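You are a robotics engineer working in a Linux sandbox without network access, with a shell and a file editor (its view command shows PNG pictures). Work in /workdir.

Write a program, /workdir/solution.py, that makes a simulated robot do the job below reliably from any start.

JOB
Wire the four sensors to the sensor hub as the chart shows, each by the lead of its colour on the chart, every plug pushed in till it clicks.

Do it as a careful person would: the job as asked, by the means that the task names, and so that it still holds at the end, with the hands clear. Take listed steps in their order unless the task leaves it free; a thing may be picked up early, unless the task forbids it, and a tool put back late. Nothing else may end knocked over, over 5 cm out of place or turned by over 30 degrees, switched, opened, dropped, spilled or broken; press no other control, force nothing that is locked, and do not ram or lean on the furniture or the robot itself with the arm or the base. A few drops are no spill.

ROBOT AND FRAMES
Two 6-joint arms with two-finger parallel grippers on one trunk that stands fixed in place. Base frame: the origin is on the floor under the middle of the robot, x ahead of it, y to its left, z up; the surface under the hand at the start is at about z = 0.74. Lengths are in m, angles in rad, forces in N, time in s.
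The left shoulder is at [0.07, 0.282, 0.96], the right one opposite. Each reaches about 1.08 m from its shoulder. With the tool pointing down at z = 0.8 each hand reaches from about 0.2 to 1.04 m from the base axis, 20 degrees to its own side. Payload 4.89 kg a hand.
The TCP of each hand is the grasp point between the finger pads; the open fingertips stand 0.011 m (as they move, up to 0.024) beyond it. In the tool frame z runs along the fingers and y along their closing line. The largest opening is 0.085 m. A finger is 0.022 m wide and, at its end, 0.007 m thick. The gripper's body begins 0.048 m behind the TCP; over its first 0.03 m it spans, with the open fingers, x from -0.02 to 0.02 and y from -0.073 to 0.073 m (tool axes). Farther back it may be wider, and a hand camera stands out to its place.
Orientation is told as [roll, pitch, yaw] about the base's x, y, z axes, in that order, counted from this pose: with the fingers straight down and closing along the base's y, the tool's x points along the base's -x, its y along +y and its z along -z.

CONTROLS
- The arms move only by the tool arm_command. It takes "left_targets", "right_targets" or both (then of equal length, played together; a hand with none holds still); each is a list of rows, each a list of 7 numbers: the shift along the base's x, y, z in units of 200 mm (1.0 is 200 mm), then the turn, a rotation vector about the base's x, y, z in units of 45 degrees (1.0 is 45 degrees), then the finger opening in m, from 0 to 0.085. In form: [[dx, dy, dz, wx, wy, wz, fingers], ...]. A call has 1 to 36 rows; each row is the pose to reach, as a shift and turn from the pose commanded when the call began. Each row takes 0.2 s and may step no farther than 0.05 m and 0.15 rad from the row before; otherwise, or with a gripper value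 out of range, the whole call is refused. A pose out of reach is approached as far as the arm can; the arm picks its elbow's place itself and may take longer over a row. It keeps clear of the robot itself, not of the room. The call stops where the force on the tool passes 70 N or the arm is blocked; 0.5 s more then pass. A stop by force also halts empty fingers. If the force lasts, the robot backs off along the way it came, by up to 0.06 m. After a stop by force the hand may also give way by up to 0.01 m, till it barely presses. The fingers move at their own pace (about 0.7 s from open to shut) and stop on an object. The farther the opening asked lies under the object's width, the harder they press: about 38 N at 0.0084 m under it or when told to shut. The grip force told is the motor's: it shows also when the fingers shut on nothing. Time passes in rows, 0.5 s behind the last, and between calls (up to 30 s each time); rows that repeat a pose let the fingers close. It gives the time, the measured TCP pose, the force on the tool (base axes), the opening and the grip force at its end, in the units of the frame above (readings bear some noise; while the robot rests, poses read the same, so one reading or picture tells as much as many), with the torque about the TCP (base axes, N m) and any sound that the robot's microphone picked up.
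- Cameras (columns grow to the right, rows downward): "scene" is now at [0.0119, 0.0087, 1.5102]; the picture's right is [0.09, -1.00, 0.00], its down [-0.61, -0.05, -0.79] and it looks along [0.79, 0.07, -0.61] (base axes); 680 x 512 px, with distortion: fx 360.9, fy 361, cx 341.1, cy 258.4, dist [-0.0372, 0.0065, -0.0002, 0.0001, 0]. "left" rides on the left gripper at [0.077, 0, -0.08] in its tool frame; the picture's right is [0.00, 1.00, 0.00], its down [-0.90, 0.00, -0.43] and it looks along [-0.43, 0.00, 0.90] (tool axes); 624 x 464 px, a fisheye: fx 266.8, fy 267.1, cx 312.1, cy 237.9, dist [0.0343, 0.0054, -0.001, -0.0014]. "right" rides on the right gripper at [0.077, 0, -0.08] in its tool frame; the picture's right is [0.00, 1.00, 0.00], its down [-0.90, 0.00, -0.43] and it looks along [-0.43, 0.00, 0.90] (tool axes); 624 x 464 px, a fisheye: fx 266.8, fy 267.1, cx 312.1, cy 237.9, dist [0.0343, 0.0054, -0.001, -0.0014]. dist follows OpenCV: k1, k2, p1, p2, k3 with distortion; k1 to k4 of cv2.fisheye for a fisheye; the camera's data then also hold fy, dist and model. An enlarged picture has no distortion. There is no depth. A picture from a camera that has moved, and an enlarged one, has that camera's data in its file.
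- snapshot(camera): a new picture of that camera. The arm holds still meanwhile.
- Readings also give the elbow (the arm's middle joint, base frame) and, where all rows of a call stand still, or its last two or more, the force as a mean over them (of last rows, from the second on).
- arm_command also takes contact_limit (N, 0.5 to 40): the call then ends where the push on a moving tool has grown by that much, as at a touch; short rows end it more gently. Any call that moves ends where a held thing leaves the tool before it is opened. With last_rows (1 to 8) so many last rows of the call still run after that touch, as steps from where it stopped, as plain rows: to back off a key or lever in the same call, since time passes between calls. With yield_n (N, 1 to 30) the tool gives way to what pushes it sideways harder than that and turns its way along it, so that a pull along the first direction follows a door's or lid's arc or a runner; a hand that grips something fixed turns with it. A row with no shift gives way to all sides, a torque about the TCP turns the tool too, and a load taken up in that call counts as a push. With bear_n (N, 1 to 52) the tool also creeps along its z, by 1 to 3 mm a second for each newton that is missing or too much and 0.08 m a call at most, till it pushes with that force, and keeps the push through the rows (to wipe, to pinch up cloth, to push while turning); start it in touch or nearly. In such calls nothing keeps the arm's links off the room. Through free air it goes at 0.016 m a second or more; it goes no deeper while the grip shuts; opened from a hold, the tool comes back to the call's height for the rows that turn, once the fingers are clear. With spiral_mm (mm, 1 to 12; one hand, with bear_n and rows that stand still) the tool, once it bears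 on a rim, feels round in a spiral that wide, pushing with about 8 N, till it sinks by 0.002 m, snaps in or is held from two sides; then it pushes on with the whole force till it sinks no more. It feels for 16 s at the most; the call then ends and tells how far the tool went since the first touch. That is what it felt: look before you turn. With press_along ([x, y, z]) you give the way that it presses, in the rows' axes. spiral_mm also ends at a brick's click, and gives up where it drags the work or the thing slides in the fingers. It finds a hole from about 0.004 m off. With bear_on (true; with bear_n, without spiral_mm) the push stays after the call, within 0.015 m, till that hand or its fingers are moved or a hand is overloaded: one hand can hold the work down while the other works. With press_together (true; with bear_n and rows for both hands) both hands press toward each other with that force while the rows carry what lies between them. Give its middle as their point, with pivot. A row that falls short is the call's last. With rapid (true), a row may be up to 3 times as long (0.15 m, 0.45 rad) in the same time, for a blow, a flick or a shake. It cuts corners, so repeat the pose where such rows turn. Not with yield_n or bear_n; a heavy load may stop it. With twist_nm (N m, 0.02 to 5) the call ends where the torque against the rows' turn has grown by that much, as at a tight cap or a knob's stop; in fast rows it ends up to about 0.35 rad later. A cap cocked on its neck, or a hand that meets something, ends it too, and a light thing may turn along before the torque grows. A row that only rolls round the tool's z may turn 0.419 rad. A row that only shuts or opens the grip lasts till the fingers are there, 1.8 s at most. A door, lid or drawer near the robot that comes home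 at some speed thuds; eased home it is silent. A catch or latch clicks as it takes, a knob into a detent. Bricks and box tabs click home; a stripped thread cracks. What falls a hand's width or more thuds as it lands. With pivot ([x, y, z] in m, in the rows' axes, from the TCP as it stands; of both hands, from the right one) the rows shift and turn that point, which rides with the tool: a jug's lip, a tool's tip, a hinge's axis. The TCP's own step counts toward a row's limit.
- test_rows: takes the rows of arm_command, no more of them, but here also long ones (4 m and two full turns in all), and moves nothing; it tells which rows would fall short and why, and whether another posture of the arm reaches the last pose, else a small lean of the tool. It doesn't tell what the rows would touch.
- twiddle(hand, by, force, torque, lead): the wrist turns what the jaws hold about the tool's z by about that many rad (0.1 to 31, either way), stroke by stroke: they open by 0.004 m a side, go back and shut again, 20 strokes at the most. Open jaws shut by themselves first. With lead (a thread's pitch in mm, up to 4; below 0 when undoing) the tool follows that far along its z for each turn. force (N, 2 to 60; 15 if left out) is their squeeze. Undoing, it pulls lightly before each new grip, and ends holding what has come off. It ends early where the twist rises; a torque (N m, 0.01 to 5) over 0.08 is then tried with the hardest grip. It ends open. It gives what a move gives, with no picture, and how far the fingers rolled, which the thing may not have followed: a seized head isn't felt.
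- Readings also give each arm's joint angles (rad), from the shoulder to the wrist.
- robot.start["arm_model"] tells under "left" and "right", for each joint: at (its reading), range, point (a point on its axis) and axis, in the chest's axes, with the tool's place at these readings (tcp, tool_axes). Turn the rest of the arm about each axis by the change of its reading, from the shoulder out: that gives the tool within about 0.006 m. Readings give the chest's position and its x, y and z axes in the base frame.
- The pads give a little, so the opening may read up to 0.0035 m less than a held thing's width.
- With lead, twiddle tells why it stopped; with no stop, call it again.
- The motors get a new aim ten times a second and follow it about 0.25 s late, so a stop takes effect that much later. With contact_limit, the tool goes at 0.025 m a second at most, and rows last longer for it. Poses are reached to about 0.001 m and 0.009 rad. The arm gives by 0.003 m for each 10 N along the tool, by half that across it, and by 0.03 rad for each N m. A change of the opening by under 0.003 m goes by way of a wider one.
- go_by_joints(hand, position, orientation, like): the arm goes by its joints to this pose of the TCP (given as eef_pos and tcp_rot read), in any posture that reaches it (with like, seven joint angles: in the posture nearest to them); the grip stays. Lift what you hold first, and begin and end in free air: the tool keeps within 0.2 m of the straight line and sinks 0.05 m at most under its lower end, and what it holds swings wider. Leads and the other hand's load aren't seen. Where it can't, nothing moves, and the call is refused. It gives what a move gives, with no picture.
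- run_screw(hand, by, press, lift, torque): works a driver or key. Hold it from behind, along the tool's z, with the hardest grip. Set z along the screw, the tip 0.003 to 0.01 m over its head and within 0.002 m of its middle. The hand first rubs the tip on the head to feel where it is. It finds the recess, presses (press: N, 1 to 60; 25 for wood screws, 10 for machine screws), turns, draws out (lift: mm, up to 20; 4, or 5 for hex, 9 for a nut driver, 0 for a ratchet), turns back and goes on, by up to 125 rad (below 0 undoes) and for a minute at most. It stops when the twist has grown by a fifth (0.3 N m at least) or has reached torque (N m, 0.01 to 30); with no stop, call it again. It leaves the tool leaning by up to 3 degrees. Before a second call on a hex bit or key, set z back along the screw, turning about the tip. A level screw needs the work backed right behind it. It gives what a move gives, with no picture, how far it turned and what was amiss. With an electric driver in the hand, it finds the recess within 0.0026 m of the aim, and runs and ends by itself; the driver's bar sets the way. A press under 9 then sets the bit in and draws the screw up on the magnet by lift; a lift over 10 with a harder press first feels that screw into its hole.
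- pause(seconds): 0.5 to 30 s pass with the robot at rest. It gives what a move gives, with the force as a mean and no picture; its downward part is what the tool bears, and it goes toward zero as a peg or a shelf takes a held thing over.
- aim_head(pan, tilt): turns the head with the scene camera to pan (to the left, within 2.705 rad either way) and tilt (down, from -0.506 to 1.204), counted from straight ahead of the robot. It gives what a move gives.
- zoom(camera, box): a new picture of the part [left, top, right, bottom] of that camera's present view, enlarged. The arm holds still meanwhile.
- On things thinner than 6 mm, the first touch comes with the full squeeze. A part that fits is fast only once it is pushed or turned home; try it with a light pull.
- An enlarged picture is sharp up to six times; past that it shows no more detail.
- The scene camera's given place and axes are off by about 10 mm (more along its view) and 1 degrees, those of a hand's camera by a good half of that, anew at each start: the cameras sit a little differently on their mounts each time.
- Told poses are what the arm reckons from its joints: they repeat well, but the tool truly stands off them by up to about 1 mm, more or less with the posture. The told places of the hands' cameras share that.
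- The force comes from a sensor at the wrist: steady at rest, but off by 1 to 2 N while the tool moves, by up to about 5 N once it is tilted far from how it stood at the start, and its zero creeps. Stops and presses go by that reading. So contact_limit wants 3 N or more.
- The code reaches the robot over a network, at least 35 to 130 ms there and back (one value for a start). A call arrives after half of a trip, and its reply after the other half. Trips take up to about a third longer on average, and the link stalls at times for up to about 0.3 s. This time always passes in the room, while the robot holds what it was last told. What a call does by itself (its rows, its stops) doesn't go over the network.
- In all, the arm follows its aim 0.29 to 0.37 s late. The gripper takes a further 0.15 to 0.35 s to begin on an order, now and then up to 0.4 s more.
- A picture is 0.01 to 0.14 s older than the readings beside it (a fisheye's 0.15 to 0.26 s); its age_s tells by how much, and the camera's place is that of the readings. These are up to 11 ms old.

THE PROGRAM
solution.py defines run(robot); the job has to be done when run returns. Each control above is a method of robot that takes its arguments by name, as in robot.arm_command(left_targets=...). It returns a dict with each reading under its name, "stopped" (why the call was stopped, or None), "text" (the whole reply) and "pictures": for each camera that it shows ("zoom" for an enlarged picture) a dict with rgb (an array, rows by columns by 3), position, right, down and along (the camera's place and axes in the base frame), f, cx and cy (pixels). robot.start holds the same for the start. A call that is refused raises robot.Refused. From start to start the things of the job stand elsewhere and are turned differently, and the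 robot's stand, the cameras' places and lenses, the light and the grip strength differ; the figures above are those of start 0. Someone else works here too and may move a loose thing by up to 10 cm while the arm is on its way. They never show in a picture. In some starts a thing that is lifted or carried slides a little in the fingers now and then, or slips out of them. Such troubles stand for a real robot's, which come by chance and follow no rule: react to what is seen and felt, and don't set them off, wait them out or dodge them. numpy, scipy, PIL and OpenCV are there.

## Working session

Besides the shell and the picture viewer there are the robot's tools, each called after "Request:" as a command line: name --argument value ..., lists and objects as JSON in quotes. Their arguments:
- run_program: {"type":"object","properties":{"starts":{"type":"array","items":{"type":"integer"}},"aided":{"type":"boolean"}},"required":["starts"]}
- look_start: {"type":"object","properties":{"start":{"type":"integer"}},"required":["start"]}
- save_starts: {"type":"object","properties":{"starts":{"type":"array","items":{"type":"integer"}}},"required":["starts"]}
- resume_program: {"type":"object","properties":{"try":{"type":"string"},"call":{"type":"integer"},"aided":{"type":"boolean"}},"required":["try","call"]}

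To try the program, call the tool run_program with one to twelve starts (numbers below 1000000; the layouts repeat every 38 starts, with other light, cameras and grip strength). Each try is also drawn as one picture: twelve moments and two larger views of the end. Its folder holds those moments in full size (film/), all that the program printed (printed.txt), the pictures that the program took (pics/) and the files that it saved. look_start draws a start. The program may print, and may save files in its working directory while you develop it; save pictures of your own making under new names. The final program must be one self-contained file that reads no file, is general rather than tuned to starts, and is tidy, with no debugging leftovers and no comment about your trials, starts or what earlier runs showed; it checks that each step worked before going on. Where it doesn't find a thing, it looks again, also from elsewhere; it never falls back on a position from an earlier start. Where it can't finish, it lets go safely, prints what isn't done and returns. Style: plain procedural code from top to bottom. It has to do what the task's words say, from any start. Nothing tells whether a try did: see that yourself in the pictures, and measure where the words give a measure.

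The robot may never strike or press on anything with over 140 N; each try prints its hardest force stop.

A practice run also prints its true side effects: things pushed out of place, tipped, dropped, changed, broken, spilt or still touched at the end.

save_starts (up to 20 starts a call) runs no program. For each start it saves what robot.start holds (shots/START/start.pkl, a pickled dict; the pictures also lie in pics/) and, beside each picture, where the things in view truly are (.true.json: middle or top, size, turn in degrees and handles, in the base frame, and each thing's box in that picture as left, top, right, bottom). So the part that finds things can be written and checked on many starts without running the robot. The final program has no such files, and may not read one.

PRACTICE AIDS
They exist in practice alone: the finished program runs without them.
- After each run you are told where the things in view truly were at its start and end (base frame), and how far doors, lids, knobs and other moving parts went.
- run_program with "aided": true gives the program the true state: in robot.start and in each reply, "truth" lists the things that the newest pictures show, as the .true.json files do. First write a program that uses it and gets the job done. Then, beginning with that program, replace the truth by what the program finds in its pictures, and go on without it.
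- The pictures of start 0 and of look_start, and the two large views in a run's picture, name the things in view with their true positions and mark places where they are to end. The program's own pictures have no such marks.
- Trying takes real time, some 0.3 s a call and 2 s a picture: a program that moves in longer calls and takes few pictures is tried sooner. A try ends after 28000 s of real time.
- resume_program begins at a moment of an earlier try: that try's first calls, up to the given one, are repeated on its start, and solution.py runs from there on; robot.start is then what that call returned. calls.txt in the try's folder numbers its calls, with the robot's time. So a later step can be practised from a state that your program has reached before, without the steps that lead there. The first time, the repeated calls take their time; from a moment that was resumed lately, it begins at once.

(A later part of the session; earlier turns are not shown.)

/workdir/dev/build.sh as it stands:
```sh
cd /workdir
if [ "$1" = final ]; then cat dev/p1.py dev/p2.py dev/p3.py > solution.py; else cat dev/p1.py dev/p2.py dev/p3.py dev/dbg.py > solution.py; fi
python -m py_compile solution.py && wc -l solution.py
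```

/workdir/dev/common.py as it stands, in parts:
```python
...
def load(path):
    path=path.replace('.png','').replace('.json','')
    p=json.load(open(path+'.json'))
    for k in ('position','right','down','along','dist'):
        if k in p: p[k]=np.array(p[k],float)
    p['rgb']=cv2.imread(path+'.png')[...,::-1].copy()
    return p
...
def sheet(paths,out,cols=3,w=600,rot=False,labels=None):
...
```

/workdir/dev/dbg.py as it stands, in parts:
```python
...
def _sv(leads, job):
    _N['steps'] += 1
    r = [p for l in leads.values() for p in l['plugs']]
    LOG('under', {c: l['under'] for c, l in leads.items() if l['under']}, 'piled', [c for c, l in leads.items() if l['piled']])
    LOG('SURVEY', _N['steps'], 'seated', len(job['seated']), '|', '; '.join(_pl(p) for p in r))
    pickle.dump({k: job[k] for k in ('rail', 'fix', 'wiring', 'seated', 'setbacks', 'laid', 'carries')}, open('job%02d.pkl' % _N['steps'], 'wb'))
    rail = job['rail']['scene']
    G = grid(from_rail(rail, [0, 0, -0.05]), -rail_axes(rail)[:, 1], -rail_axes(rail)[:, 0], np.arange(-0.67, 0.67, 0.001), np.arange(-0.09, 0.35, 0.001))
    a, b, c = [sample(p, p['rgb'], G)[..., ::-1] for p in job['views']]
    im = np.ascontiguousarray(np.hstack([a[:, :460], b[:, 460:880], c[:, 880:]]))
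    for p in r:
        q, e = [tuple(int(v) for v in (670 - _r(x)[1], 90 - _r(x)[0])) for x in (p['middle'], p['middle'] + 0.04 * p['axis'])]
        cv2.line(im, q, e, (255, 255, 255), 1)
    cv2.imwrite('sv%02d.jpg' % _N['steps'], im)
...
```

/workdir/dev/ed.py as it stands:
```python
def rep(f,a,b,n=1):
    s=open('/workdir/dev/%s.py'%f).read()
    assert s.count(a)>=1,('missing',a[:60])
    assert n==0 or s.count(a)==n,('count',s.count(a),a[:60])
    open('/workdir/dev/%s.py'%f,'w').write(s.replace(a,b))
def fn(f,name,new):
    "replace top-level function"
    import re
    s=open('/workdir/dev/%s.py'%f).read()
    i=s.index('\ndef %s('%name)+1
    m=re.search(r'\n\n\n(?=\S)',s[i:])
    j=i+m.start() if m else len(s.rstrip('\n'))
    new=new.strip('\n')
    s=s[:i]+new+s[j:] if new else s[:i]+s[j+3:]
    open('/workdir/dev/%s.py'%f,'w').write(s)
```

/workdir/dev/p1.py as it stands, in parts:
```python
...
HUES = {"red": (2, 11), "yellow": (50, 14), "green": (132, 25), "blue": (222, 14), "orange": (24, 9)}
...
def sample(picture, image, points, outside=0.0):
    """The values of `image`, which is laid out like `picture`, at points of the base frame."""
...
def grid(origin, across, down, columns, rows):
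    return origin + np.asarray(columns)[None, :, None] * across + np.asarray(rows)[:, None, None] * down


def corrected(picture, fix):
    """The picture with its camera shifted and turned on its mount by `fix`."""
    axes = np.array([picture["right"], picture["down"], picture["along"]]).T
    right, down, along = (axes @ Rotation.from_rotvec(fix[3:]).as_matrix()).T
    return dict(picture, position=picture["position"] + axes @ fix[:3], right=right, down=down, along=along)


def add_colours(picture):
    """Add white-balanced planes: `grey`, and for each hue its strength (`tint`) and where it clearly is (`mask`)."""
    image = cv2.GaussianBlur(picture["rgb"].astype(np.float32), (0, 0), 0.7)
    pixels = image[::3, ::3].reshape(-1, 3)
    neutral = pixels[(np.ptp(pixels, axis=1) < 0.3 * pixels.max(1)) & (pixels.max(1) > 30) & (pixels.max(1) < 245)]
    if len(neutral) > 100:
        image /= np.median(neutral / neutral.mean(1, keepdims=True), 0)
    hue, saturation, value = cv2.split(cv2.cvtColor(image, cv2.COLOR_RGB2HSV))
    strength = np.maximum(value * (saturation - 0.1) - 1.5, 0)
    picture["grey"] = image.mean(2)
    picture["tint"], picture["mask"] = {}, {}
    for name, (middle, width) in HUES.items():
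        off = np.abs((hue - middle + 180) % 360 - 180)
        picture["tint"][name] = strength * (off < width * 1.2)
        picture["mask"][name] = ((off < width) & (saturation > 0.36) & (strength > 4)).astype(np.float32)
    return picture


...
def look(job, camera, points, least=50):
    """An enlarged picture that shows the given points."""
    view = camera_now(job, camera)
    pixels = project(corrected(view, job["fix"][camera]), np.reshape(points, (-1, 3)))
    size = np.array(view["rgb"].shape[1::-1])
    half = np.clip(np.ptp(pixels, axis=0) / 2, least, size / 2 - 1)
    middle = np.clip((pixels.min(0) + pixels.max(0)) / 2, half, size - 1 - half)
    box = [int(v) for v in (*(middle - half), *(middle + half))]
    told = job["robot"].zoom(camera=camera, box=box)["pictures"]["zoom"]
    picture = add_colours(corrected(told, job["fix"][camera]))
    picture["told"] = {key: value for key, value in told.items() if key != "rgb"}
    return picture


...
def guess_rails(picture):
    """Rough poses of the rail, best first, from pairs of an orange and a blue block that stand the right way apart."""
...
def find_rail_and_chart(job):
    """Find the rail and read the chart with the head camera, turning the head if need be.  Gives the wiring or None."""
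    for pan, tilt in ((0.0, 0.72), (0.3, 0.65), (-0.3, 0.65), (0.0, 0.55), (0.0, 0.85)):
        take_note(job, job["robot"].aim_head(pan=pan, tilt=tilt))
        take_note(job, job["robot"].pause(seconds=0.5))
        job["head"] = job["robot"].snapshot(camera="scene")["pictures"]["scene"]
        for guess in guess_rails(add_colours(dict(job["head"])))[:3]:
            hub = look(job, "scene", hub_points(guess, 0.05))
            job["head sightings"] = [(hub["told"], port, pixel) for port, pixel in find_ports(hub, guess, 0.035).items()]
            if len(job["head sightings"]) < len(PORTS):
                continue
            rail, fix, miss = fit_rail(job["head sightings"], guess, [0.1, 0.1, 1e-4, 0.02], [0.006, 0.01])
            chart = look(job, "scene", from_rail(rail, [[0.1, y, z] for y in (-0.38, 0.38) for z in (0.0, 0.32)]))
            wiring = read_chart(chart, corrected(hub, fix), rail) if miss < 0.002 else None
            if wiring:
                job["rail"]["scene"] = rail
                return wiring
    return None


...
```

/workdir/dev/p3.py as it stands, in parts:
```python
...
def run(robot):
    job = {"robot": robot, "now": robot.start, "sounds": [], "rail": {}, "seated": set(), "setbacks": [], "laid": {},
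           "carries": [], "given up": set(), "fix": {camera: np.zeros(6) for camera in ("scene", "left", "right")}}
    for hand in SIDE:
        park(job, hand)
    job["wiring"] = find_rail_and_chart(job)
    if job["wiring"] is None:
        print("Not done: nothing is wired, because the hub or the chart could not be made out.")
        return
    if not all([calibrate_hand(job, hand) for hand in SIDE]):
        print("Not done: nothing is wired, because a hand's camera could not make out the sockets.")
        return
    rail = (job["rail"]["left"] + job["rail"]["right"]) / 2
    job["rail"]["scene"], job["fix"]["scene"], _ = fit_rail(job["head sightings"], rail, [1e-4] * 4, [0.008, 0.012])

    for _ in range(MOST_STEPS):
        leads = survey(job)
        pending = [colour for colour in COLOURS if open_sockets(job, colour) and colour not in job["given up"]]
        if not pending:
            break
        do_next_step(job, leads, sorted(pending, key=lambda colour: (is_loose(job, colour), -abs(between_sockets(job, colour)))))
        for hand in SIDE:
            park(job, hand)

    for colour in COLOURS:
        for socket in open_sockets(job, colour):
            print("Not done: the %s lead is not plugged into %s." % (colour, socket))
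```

View /workdir/v/a.png

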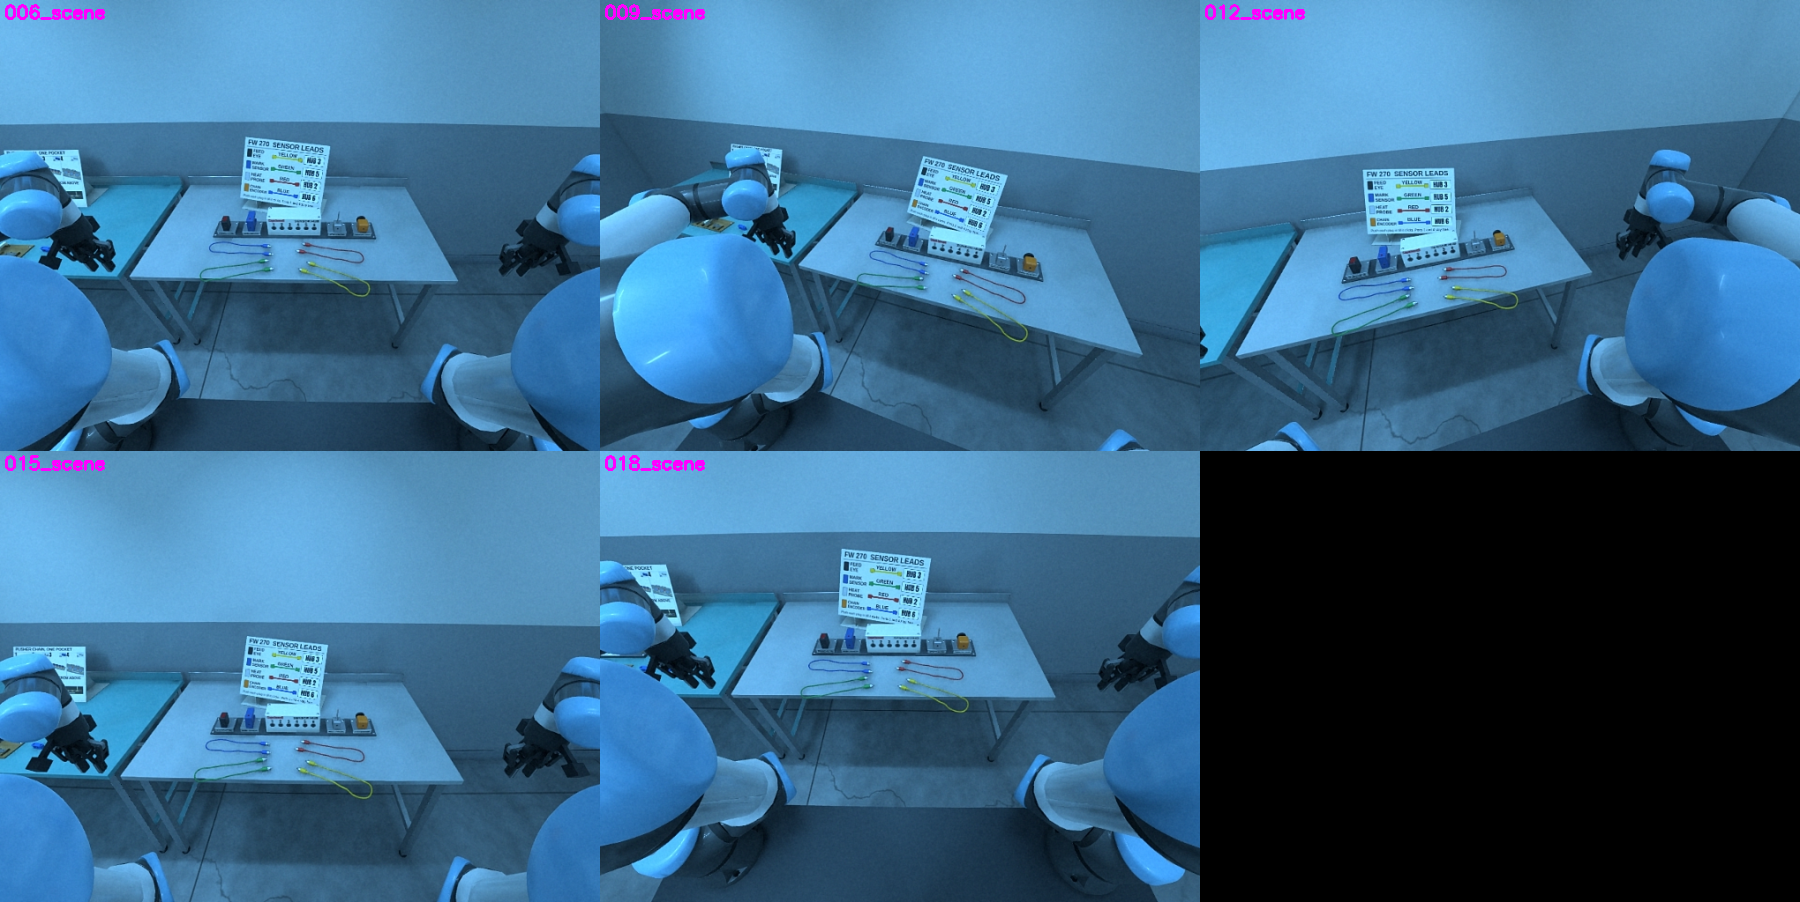

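Request:
save_starts --starts '[97,1000,1001,1002,1003,1004,1005,1006,1007,1008,1009,1010,1011,1012,1013,1014,1015,1016,1017,1018]'

```text
shots/97: start.pkl, pics/000_scene.true.json, pics/000_right.true.json, pics/000_left.true.json
shots/1000: start.pkl, pics/000_scene.true.json, pics/000_right.true.json, pics/000_left.true.json
shots/1001: start.pkl, pics/000_scene.true.json, pics/000_right.true.json, pics/000_left.true.json
shots/1002: start.pkl, pics/000_scene.true.json, pics/000_right.true.json, pics/000_left.true.json
shots/1003: start.pkl, pics/000_scene.true.json, pics/000_right.true.json, pics/000_left.true.json
shots/1004: start.pkl, pics/000_scene.true.json, pics/000_right.true.json, pics/000_left.true.json
shots/1005: start.pkl, pics/000_scene.true.json, pics/000_right.true.json, pics/000_left.true.json
shots/1006: start.pkl, pics/000_scene.true.json, pics/000_right.true.json, pics/000_left.true.json
shots/1007: start.pkl, pics/000_scene.true.json, pics/000_right.true.json, pics/000_left.true.json
shots/1008: start.pkl, pics/000_scene.true.json, pics/000_right.true.json, pics/000_left.true.json
shots/1009: start.pkl, pics/000_scene.true.json, pics/000_right.true.json, pics/000_left.true.json
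shots/1010: start.pkl, pics/000_scene.true.json, pics/000_right.true.json, pics/000_left.true.json
shots/1011: start.pkl, pics/000_scene.true.json, pics/000_right.true.json, pics/000_left.true.json
shots/1012: start.pkl, pics/000_scene.true.json, pics/000_right.true.json, pics/000_left.true.json
shots/1013: start.pkl, pics/000_scene.true.json, pics/000_right.true.json, pics/000_left.true.json
shots/1014: start.pkl, pics/000_scene.true.json, pics/000_right.true.json, pics/000_left.true.json
shots/1015: start.pkl, pics/000_scene.true.json, pics/000_right.true.json, pics/000_left.true.json
shots/1016: start.pkl, pics/000_scene.true.json, pics/000_right.true.json, pics/000_left.true.json
shots/1017: start.pkl, pics/000_scene.true.json, pics/000_right.true.json, pics/000_left.true.json
shots/1018: start.pkl, pics/000_scene.true.json, pics/000_right.true.json, pics/000_left.true.json
```

```bash
cd /workdir; cat dev/col.py | head -40; python - <<'E'
import json
print(json.load(open('/workdir/shots/97/pics/000_scene.true.json')).__repr__()[:900])
E
```

```text
from common import *
exec(open('lib0.py').read())
res={}
for i in range(38):
    s=pickle.load(open(f'../shots/{i}/start.pkl','rb'))
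    for cam in ('scene','left','right'):
        p=s['pictures'][cam]; img=p['rgb'].astype(np.float32)
        mx,mn=img.max(2),img.min(2)
        g=img[(mx-mn<0.3*mx)&(mx>50)&(mx<240)]
        gain=1/np.median(g/g.mean(1,keepdims=True),0)
        res.setdefault('gain',[]).append(gain)
        hsv=cv2.cvtColor(img*gain.astype(np.float32)/255,cv2.COLOR_RGB2HSV)
        for t in json.load(open(f'../shots/{i}/pics/000_{cam}.true.json'))['things']:
            if 'plug' in t['name'] and 'box' in t:
                l,tp,r,b=t['box']; h=hsv[tp:b,l:r].reshape(-1,3)
                if len(h)<100: continue
                h=h[np.argsort(-h[:,1])[:max(5,len(h)//15)]]
                h[:,0]=(h[:,0]+60)%360-60
                res.setdefault(t['name']+cam[0].replace('l','r'),[]).append(np.median(h,0))
for k,v in sorted(res.items()): print(k,len(v),'\n',np.percentile(v,[1,5,50,95,99],axis=0).T.round(2))
{'time_s': 0.0, 'things': [{'name': 'yellow lead', 'centre': [0.578, -0.145, 0.733], 'corners': [[0.553, -0.248, 0.726], [0.639, -0.049, 0.748], [0.603, -0.015, 0.748], [0.536, -0.24, 0.702]], 'top_z': 0.748, 'box': [356, 276, 424, 312]}, {'name': 'yellow plug', 'centre': [0.612, 0.006, 0.748], 'size': [0.016, 0.015, 0.05], 'yaw': -25.0, 'tilt': 89, 'foot_top_z': [0.737, 0.759], 'box': [344, 278, 356, 285]}, {'name': 'yellow plug', 'centre': [0.648, -0.028, 0.748], 'size': [0.016, 0.015, 0.05], 'yaw': -24.0, 'tilt': 90, 'foot_top_z': [0.737, 0.758], 'box': [353, 271, 366, 278]}, {'name': 'green lead', 'centre': [0.607, 0.301, 0.743], 'corners': [[0.613, 0.168, 0.748], [0.654, 0.193, 0.748], [0.607, 0.409, 0.742], [0.567, 0.4, 0.742]], 'top_z': 0.748, 'box': [234, 270, 304, 291]}, {'name': 'green plug', 'centre': [0.617, 0.146, 0.748], 'size': [0.016, 0.015, 0.05], 'yaw': -168.0, 'tilt':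 
```

Request:
save_starts --starts '[1019,1020,1021,1022,1023,1024,1025,1026,1027,1028,1029,1030,1031,1032,1033,1034,1035,1036,1037,1038]'

```text
shots/1019: start.pkl, pics/000_scene.true.json, pics/000_right.true.json, pics/000_left.true.json
shots/1020: start.pkl, pics/000_scene.true.json, pics/000_right.true.json, pics/000_left.true.json
shots/1021: start.pkl, pics/000_scene.true.json, pics/000_right.true.json, pics/000_left.true.json
shots/1022: start.pkl, pics/000_scene.true.json, pics/000_right.true.json, pics/000_left.true.json
shots/1023: start.pkl, pics/000_scene.true.json, pics/000_right.true.json, pics/000_left.true.json
shots/1024: start.pkl, pics/000_scene.true.json, pics/000_right.true.json, pics/000_left.true.json
shots/1025: start.pkl, pics/000_scene.true.json, pics/000_right.true.json, pics/000_left.true.json
shots/1026: start.pkl, pics/000_scene.true.json, pics/000_right.true.json, pics/000_left.true.json
shots/1027: start.pkl, pics/000_scene.true.json, pics/000_right.true.json, pics/000_left.true.json
shots/1028: start.pkl, pics/000_scene.true.json, pics/000_right.true.json, pics/000_left.true.json
shots/1029: start.pkl, pics/000_scene.true.json, pics/000_right.true.json, pics/000_left.true.json
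shots/1030: start.pkl, pics/000_scene.true.json, pics/000_right.true.json, pics/000_left.true.json
shots/1031: start.pkl, pics/000_scene.true.json, pics/000_right.true.json, pics/000_left.true.json
shots/1032: start.pkl, pics/000_scene.true.json, pics/000_right.true.json, pics/000_left.true.json
shots/1033: start.pkl, pics/000_scene.true.json, pics/000_right.true.json, pics/000_left.true.json
shots/1034: start.pkl, pics/000_scene.true.json, pics/000_right.true.json, pics/000_left.true.json
shots/1035: start.pkl, pics/000_scene.true.json, pics/000_right.true.json, pics/000_left.true.json
shots/1036: start.pkl, pics/000_scene.true.json, pics/000_right.true.json, pics/000_left.true.json
shots/1037: start.pkl, pics/000_scene.true.json, pics/000_right.true.json, pics/000_left.true.json
shots/1038: start.pkl, pics/000_scene.true.json, pics/000_right.true.json, pics/000_left.true.json
```

Request:
save_starts --starts '[1039,1040,1041,1042,1043,1044,1045,1046,1047,1048,1049,1050,1051,1052,1053,1054,1055,1056,1057,1058]'

```text
shots/1039: start.pkl, pics/000_scene.true.json, pics/000_right.true.json, pics/000_left.true.json
shots/1040: start.pkl, pics/000_scene.true.json, pics/000_right.true.json, pics/000_left.true.json
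shots/1041: start.pkl, pics/000_scene.true.json, pics/000_right.true.json, pics/000_left.true.json
shots/1042: start.pkl, pics/000_scene.true.json, pics/000_right.true.json, pics/000_left.true.json
shots/1043: start.pkl, pics/000_scene.true.json, pics/000_right.true.json, pics/000_left.true.json
shots/1044: start.pkl, pics/000_scene.true.json, pics/000_right.true.json, pics/000_left.true.json
shots/1045: start.pkl, pics/000_scene.true.json, pics/000_right.true.json, pics/000_left.true.json
shots/1046: start.pkl, pics/000_scene.true.json, pics/000_right.true.json, pics/000_left.true.json
shots/1047: start.pkl, pics/000_scene.true.json, pics/000_right.true.json, pics/000_left.true.json
shots/1048: start.pkl, pics/000_scene.true.json, pics/000_right.true.json, pics/000_left.true.json
shots/1049: start.pkl, pics/000_scene.true.json, pics/000_right.true.json, pics/000_left.true.json
shots/1050: start.pkl, pics/000_scene.true.json, pics/000_right.true.json, pics/000_left.true.json
shots/1051: start.pkl, pics/000_scene.true.json, pics/000_right.true.json, pics/000_left.true.json
shots/1052: start.pkl, pics/000_scene.true.json, pics/000_right.true.json, pics/000_left.true.json
shots/1053: start.pkl, pics/000_scene.true.json, pics/000_right.true.json, pics/000_left.true.json
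shots/1054: start.pkl, pics/000_scene.true.json, pics/000_right.true.json, pics/000_left.true.json
shots/1055: start.pkl, pics/000_scene.true.json, pics/000_right.true.json, pics/000_left.true.json
shots/1056: start.pkl, pics/000_scene.true.json, pics/000_right.true.json, pics/000_left.true.json
shots/1057: start.pkl, pics/000_scene.true.json, pics/000_right.true.json, pics/000_left.true.json
shots/1058: start.pkl, pics/000_scene.true.json, pics/000_right.true.json, pics/000_left.true.json
```

Request:
save_starts --starts '[1059,1060,1061,1062,1063,1064,1065,1066,1067,1068,1069,1070,1071,1072,1073,1074,1075,1076,1077,1078]'

```text
shots/1059: start.pkl, pics/000_scene.true.json, pics/000_right.true.json, pics/000_left.true.json
shots/1060: start.pkl, pics/000_scene.true.json, pics/000_right.true.json, pics/000_left.true.json
shots/1061: start.pkl, pics/000_scene.true.json, pics/000_right.true.json, pics/000_left.true.json
shots/1062: start.pkl, pics/000_scene.true.json, pics/000_right.true.json, pics/000_left.true.json
shots/1063: start.pkl, pics/000_scene.true.json, pics/000_right.true.json, pics/000_left.true.json
shots/1064: start.pkl, pics/000_scene.true.json, pics/000_right.true.json, pics/000_left.true.json
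shots/1065: start.pkl, pics/000_scene.true.json, pics/000_right.true.json, pics/000_left.true.json
shots/1066: start.pkl, pics/000_scene.true.json, pics/000_right.true.json, pics/000_left.true.json
shots/1067: start.pkl, pics/000_scene.true.json, pics/000_right.true.json, pics/000_left.true.json
shots/1068: start.pkl, pics/000_scene.true.json, pics/000_right.true.json, pics/000_left.true.json
shots/1069: start.pkl, pics/000_scene.true.json, pics/000_right.true.json, pics/000_left.true.json
shots/1070: start.pkl, pics/000_scene.true.json, pics/000_right.true.json, pics/000_left.true.json
shots/1071: start.pkl, pics/000_scene.true.json, pics/000_right.true.json, pics/000_left.true.json
shots/1072: start.pkl, pics/000_scene.true.json, pics/000_right.true.json, pics/000_left.true.json
shots/1073: start.pkl, pics/000_scene.true.json, pics/000_right.true.json, pics/000_left.true.json
shots/1074: start.pkl, pics/000_scene.true.json, pics/000_right.true.json, pics/000_left.true.json
shots/1075: start.pkl, pics/000_scene.true.json, pics/000_right.true.json, pics/000_left.true.json
shots/1076: start.pkl, pics/000_scene.true.json, pics/000_right.true.json, pics/000_left.true.json
shots/1077: start.pkl, pics/000_scene.true.json, pics/000_right.true.json, pics/000_left.true.json
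shots/1078: start.pkl, pics/000_scene.true.json, pics/000_right.true.json, pics/000_left.true.json
```

Request:
save_starts --starts '[1079,1080,1081,1082,1083,1084,1085,1086,1087,1088,1089,1090,1091,1092,1093,1094,1095,1096,1097,1098]'

```text
shots/1079: start.pkl, pics/000_scene.true.json, pics/000_right.true.json, pics/000_left.true.json
shots/1080: start.pkl, pics/000_scene.true.json, pics/000_right.true.json, pics/000_left.true.json
shots/1081: start.pkl, pics/000_scene.true.json, pics/000_right.true.json, pics/000_left.true.json
shots/1082: start.pkl, pics/000_scene.true.json, pics/000_right.true.json, pics/000_left.true.json
shots/1083: start.pkl, pics/000_scene.true.json, pics/000_right.true.json, pics/000_left.true.json
shots/1084: start.pkl, pics/000_scene.true.json, pics/000_right.true.json, pics/000_left.true.json
shots/1085: start.pkl, pics/000_scene.true.json, pics/000_right.true.json, pics/000_left.true.json
shots/1086: start.pkl, pics/000_scene.true.json, pics/000_right.true.json, pics/000_left.true.json
shots/1087: start.pkl, pics/000_scene.true.json, pics/000_right.true.json, pics/000_left.true.json
shots/1088: start.pkl, pics/000_scene.true.json, pics/000_right.true.json, pics/000_left.true.json
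shots/1089: start.pkl, pics/000_scene.true.json, pics/000_right.true.json, pics/000_left.true.json
shots/1090: start.pkl, pics/000_scene.true.json, pics/000_right.true.json, pics/000_left.true.json
shots/1091: start.pkl, pics/000_scene.true.json, pics/000_right.true.json, pics/000_left.true.json
shots/1092: start.pkl, pics/000_scene.true.json, pics/000_right.true.json, pics/000_left.true.json
shots/1093: start.pkl, pics/000_scene.true.json, pics/000_right.true.json, pics/000_left.true.json
shots/1094: start.pkl, pics/000_scene.true.json, pics/000_right.true.json, pics/000_left.true.json
shots/1095: start.pkl, pics/000_scene.true.json, pics/000_right.true.json, pics/000_left.true.json
shots/1096: start.pkl, pics/000_scene.true.json, pics/000_right.true.json, pics/000_left.true.json
shots/1097: start.pkl, pics/000_scene.true.json, pics/000_right.true.json, pics/000_left.true.json
shots/1098: start.pkl, pics/000_scene.true.json, pics/000_right.true.json, pics/000_left.true.json
```

```bash
cd /workdir && cat > dev/light.py <<'E'
import sys; sys.path.insert(0,'/workdir/dev')
from common import *
import pickle
exec(open('/workdir/dev/p1.py').read())
rows=[]
for d in glob.glob('/workdir/shots/*'):
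    k=int(d.split('/')[-1]); st=pickle.load(open(d+'/start.pkl','rb'))
    for cam in ('scene','left','right'):
        p=st['pictures'][cam]; p={a:(np.array(b) if isinstance(b,list) else b) for a,b in p.items()}
        pts=grid(np.array([0.7,0,0.74]),np.array([1.,0,0]),np.array([0,1.,0]),np.linspace(-0.05,0.08,12),np.linspace(-0.45,0.45,60)).reshape(-1,3)
        v=sample(p,p['rgb'].astype(np.float32),pts,np.nan); v=v[~np.isnan(v).any(1)]
        m=np.median(v,0); rows.append((k,cam,*m,np.log(m[2]/m[0]),np.log(m[1]/np.sqrt(m[0]*m[2])),m.mean()))
pickle.dump(rows,open('/workdir/v/light.pkl','wb'))
A=np.array([r[2:] for r in rows]); print(len(A)); print(np.percentile(A[:,3:],[0,1,5,25,50,75,95,99,100],axis=0).T.round(2))
for name,col,sg in (('blue',3,-1),('warm',3,1),('green',4,-1),('magenta',4,1),('dark',5,1),('bright',5,-1)):
    print(name,[(rows[i][0],rows[i][1][0],round(float(A[i,col]),2)) for i in np.argsort(sg*A[:,col])[:7]])
E
python dev/light.py; python - <<'E'
import sys; sys.path.insert(0,'/workdir/dev')
from common import *
import pickle
rows=pickle.load(open('/workdir/v/light.pkl','rb')); A=np.array([r[2:] for r in rows]); fs=[];lab=[]
for name,col,sg in (('blue',3,-1),('warm',3,1),('green',4,-1),('magenta',4,1),('dark',5,1),('bright',5,-1)):
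    for i in np.argsort(sg*A[:,col])[:3]: fs.append('/workdir/shots/%d/pics/000_%s.png'%rows[i][:2]); lab.append('%d %s'%(rows[i][0],name))
sheet(fs,'/workdir/v/a.png',6,320,labels=lab)
E
```

```text
414
[[-2.0000e-01 -1.7000e-01 -1.4000e-01 -7.0000e-02 -3.0000e-02  2.0000e-02
   8.0000e-02  1.4000e-01  8.3000e-01]
 [-3.0000e-02 -2.0000e-02 -1.0000e-02 -0.0000e+00  1.0000e-02  1.0000e-02
   3.0000e-02  4.0000e-02  1.4000e-01]
 [ 9.6250e+01  1.1782e+02  1.2553e+02  1.5161e+02  1.7703e+02  2.0088e+02
   2.3222e+02  2.5245e+02  2.5473e+02]]
blue [(97, 's', 0.83), (37, 'l', 0.24), (26, 'r', 0.15), (31, 'r', 0.15), (1002, 'r', 0.14), (1027, 'l', 0.14), (1098, 's', 0.14)]
warm [(1058, 'l', -0.2), (15, 's', -0.19), (1065, 's', -0.18), (1, 'r', -0.18), (1, 's', -0.17), (1000, 's', -0.17), (1060, 'r', -0.16)]
green [(97, 's', 0.14), (1042, 'l', 0.08), (1094, 'r', 0.04), (1033, 'r', 0.04), (1033, 's', 0.04), (10, 'l', 0.04), (4, 's', 0.04)]
magenta [(1065, 's', -0.03), (1040, 'l', -0.03), (1044, 'l', -0.03), (12, 'l', -0.02), (1008, 's', -0.02), (16, 'r', -0.02), (12, 's', -0.02)]
dark [(1070, 'l', 96.25), (1063, 's', 109.98), (1054, 's', 115.79), (1024, 's', 117.61), (1075, 's', 117.63), (3, 's', 119.07), (1035, 's', 119.26)]
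bright [(1089, 'r', 254.73), (1083, 'l', 254.33), (1068, 'l', 254.02), (1066, 'r', 252.76), (1090, 'r', 252.57), (1072, 'l', 251.63), (1083, 'r', 246.11)]
```

View /workdir/v/a.png

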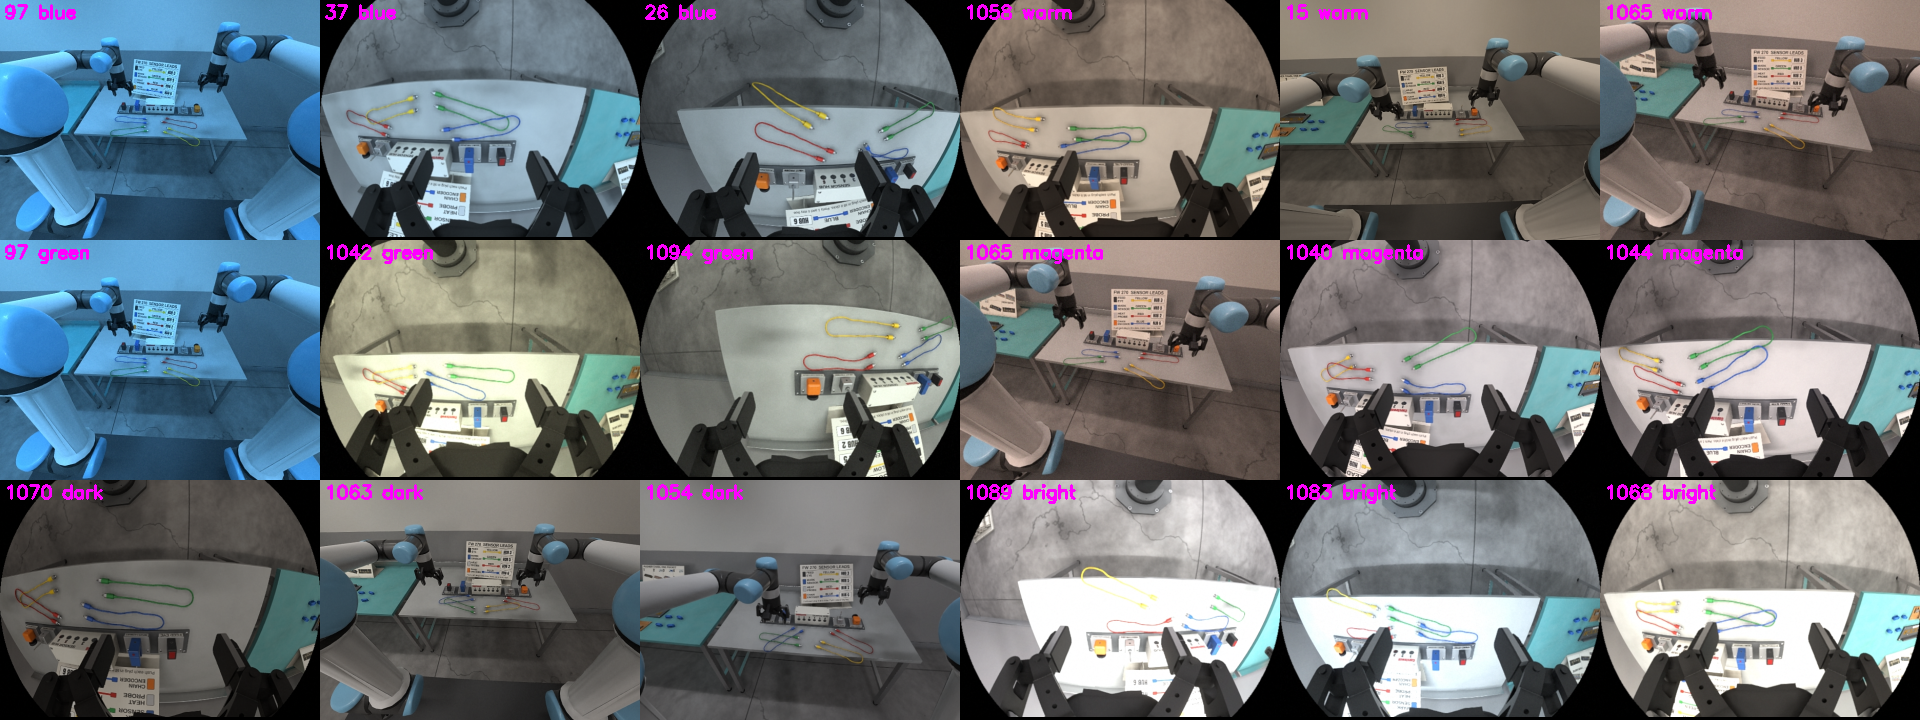

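```bash
cd /workdir && python - <<'E'
import sys; sys.path.insert(0,'dev')
from ed import *
fn('p1','add_colours','''def colour_cast(rgb, cast=None):
    """The colour that grey things have in a picture, from the pixels near a first guess of it or else from all."""
    pixels = rgb[::3, ::3].reshape(-1, 3).astype(np.float32)
    pixels = pixels[(pixels.max(1) > 30) & (pixels.max(1) < 245)]
    if cast is not None:
        pixels = pixels[np.ptp(pixels / cast, axis=1) < 0.3 * np.max(pixels / cast, axis=1)]
    if len(pixels) < 100:
        return np.ones(3, np.float32) if cast is None else cast
    return np.median(pixels / pixels.mean(1, keepdims=True), 0)


def add_colours(picture, cast):
    """Add white-balanced planes: `grey`, and for each hue its strength (`tint`) and where it clearly is (`mask`)."""
    blurred = cv2.GaussianBlur(picture["rgb"].astype(np.float32), (0, 0), 0.7)
    image = blurred / colour_cast(blurred, cast)
    image += np.clip((blurred - 240) / 10, 0, 1) * (image.max(2, keepdims=True) - image)  # a clipped channel is no dimmer than the rest
    hue, saturation, value = cv2.split(cv2.cvtColor(image, cv2.COLOR_RGB2HSV))
    strength = np.maximum(value * (saturation - 0.1) - 1.5, 0)
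    picture["grey"] = image.mean(2)
    picture["tint"], picture["mask"] = {}, {}
    for name, (middle, width) in HUES.items():
        off = np.abs((hue - middle + 180) % 360 - 180)
        picture["tint"][name] = strength * (off < width * 1.2)
        picture["mask"][name] = ((off < width) & (saturation > 0.36) & (strength > 4)).astype(np.float32)
    return picture
''')
rep('p1','add_colours(corrected(told, job["fix"][camera]))','add_colours(corrected(told, job["fix"][camera]), job["cast"][camera])')
rep('p1','add_colours(dict(job["head"]))','add_colours(dict(job["head"]), job["cast"]["scene"])')
rep('p3','''    job = {"robot": robot, "now": robot.start, "sounds": [], "rail": {}, "seated": set(), "setbacks": [], "laid": {},
           "carries": [], "given up": set(), "fix": {camera: np.zeros(6) for camera in ("scene", "left", "right")}}
''','''    views = robot.start["pictures"]
    job = {"robot": robot, "now": robot.start, "sounds": [], "rail": {}, "seated": set(), "setbacks": [], "laid": {},
           "carries": [], "given up": set(), "fix": {camera: np.zeros(6) for camera in views},
           "cast": {camera: colour_cast(view["rgb"], colour_cast(view["rgb"])) for camera, view in views.items()}}
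''')
rep('dbg',"('rail', 'fix', 'wiring',","('rail', 'fix', 'cast', 'wiring',")
E
cat > dev/t12.py <<'E'
import sys; sys.path.insert(0,'/workdir/dev')
from common import *
import pickle
exec(open('/workdir/dev/p1.py').read())
rows={(r[0],r[1]):np.array(r[2:5]) for r in pickle.load(open('/workdir/v/light.pkl','rb'))}
err=[];bad=[]
for d in glob.glob('/workdir/shots/*'):
    k=int(d.split('/')[-1]); st=pickle.load(open(d+'/start.pkl','rb'))
    for cam in ('scene','left','right'):
        rgb=st['pictures'][cam]['rgb']; c=colour_cast(rgb,colour_cast(rgb)); t=rows[k,cam]
        if t.max()<240: err.append(np.log(c/(t/t.mean())))
    for g in ((1,1,1),(0.6,1.03,1.38),(1.35,1,0.55),(0.8,1.25,0.8)):
        if k==97 and g!=(1,1,1): continue
        p={a:(np.array(b) if isinstance(b,list) else b) for a,b in st['pictures']['scene'].items()}
        p['rgb']=np.clip(p['rgb']*np.array(g),0,255).astype(np.uint8)
        G=guess_rails(add_colours(p,colour_cast(p['rgb'],colour_cast(p['rgb']))))
        if g==(1,1,1): ref=G[0] if G else None
        if not G or ref is None or np.linalg.norm((G[0]-ref)[:2])>0.02: bad.append((k,g))
print(np.percentile(err,[0,5,50,95,100],axis=0).round(3)); print(len(bad),bad)
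E
python dev/t12.py
```

```text
[[-0.01  -0.009 -0.043]
 [ 0.005 -0.006 -0.022]
 [ 0.014 -0.002 -0.012]
 [ 0.024  0.002 -0.003]
 [ 0.045  0.005  0.002]]
5 [(6, (1.35, 1, 0.55)), (1052, (0.8, 1.25, 0.8)), (1060, (1.35, 1, 0.55)), (1017, (1.35, 1, 0.55)), (1098, (1.35, 1, 0.55))]
```

```bash
cd /workdir && sh dev/build.sh && cat > dev/sharp.py <<'E'
import sys; sys.path.insert(0,'/workdir/dev')
from common import *
import pickle
rows=[]
for d in glob.glob('/workdir/shots/*'):
    k=int(d.split('/')[-1]); st=pickle.load(open(d+'/start.pkl','rb'))
    for cam in ('scene','left','right'):
        g=st['pictures'][cam]['rgb'].astype(np.float32).mean(2)[60:-60,100:-100]
        b1,b2=cv2.GaussianBlur(g,(0,0),1.0),cv2.GaussianBlur(g,(0,0),2.5)
        gr=lambda a:np.hypot(cv2.Sobel(a,-1,1,0),cv2.Sobel(a,-1,0,1))
        m=gr(b2)>np.percentile(gr(b2),97); flat=(gr(b2)<np.percentile(gr(b2),40))&(b2>40)&(b2<235)
        rows.append((k,cam,np.percentile(gr(g)[m],90)/np.percentile(gr(b2)[m],90),np.std((g-b1)[flat])/np.mean(g[flat])*100,np.median(g),(g>250).mean(),st['pictures'][cam]['f']))
for cams in (('scene',),('left','right')):
    R=[r for r in rows if r[1] in cams]; A=np.array([r[2:] for r in R]); print(cams,np.percentile(A,[0,5,50,95,100],axis=0).T.round(2).tolist())
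    for name,col,sg in (('blur',0,1),('noise',1,-1),('clip',3,-1)):
        print(' ',name,[(R[i][0],R[i][1][0],round(float(A[i,col]),2)) for i in np.argsort(sg*A[:,col])[:5]])
E
python dev/sharp.py
```

```text
1480 solution.py
('scene',) [[2.92, 3.0, 3.38, 3.72, 3.99], [0.57, 1.0, 1.58, 2.5, 2.78], [74.0, 80.0, 97.67, 124.72, 146.33], [0.0, 0.0, 0.0, 0.01, 0.05], [270.3, 273.09, 313.9, 362.56, 371.9]]
  blur [(1044, 's', 2.92), (1076, 's', 2.92), (1007, 's', 2.98), (1084, 's', 2.98), (1092, 's', 2.99)]
  noise [(1009, 's', 2.78), (7, 's', 2.73), (1091, 's', 2.73), (1048, 's', 2.55), (1010, 's', 2.55)]
  clip [(1083, 's', 0.05), (1098, 's', 0.02), (1072, 's', 0.02), (1066, 's', 0.02), (1034, 's', 0.01)]
('left', 'right') [[1.92, 2.14, 2.63, 3.12, 3.29], [0.46, 0.66, 1.1, 1.64, 2.47], [75.0, 112.67, 137.67, 168.08, 199.67], [0.0, 0.0, 0.0, 0.05, 0.37], [266.8, 266.8, 266.8, 266.8, 266.8]]
  blur [(1021, 'r', 1.92), (36, 'r', 1.95), (1073, 'r', 2.01), (9, 'l', 2.02), (32, 'r', 2.02)]
  noise [(1005, 'l', 2.47), (1085, 'l', 2.13), (1026, 'r', 2.03), (1083, 'r', 1.77), (1014, 'r', 1.75)]
  clip [(1089, 'r', 0.37), (1068, 'l', 0.26), (1083, 'l', 0.21), (1072, 'l', 0.18), (1090, 'r', 0.18)]
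```

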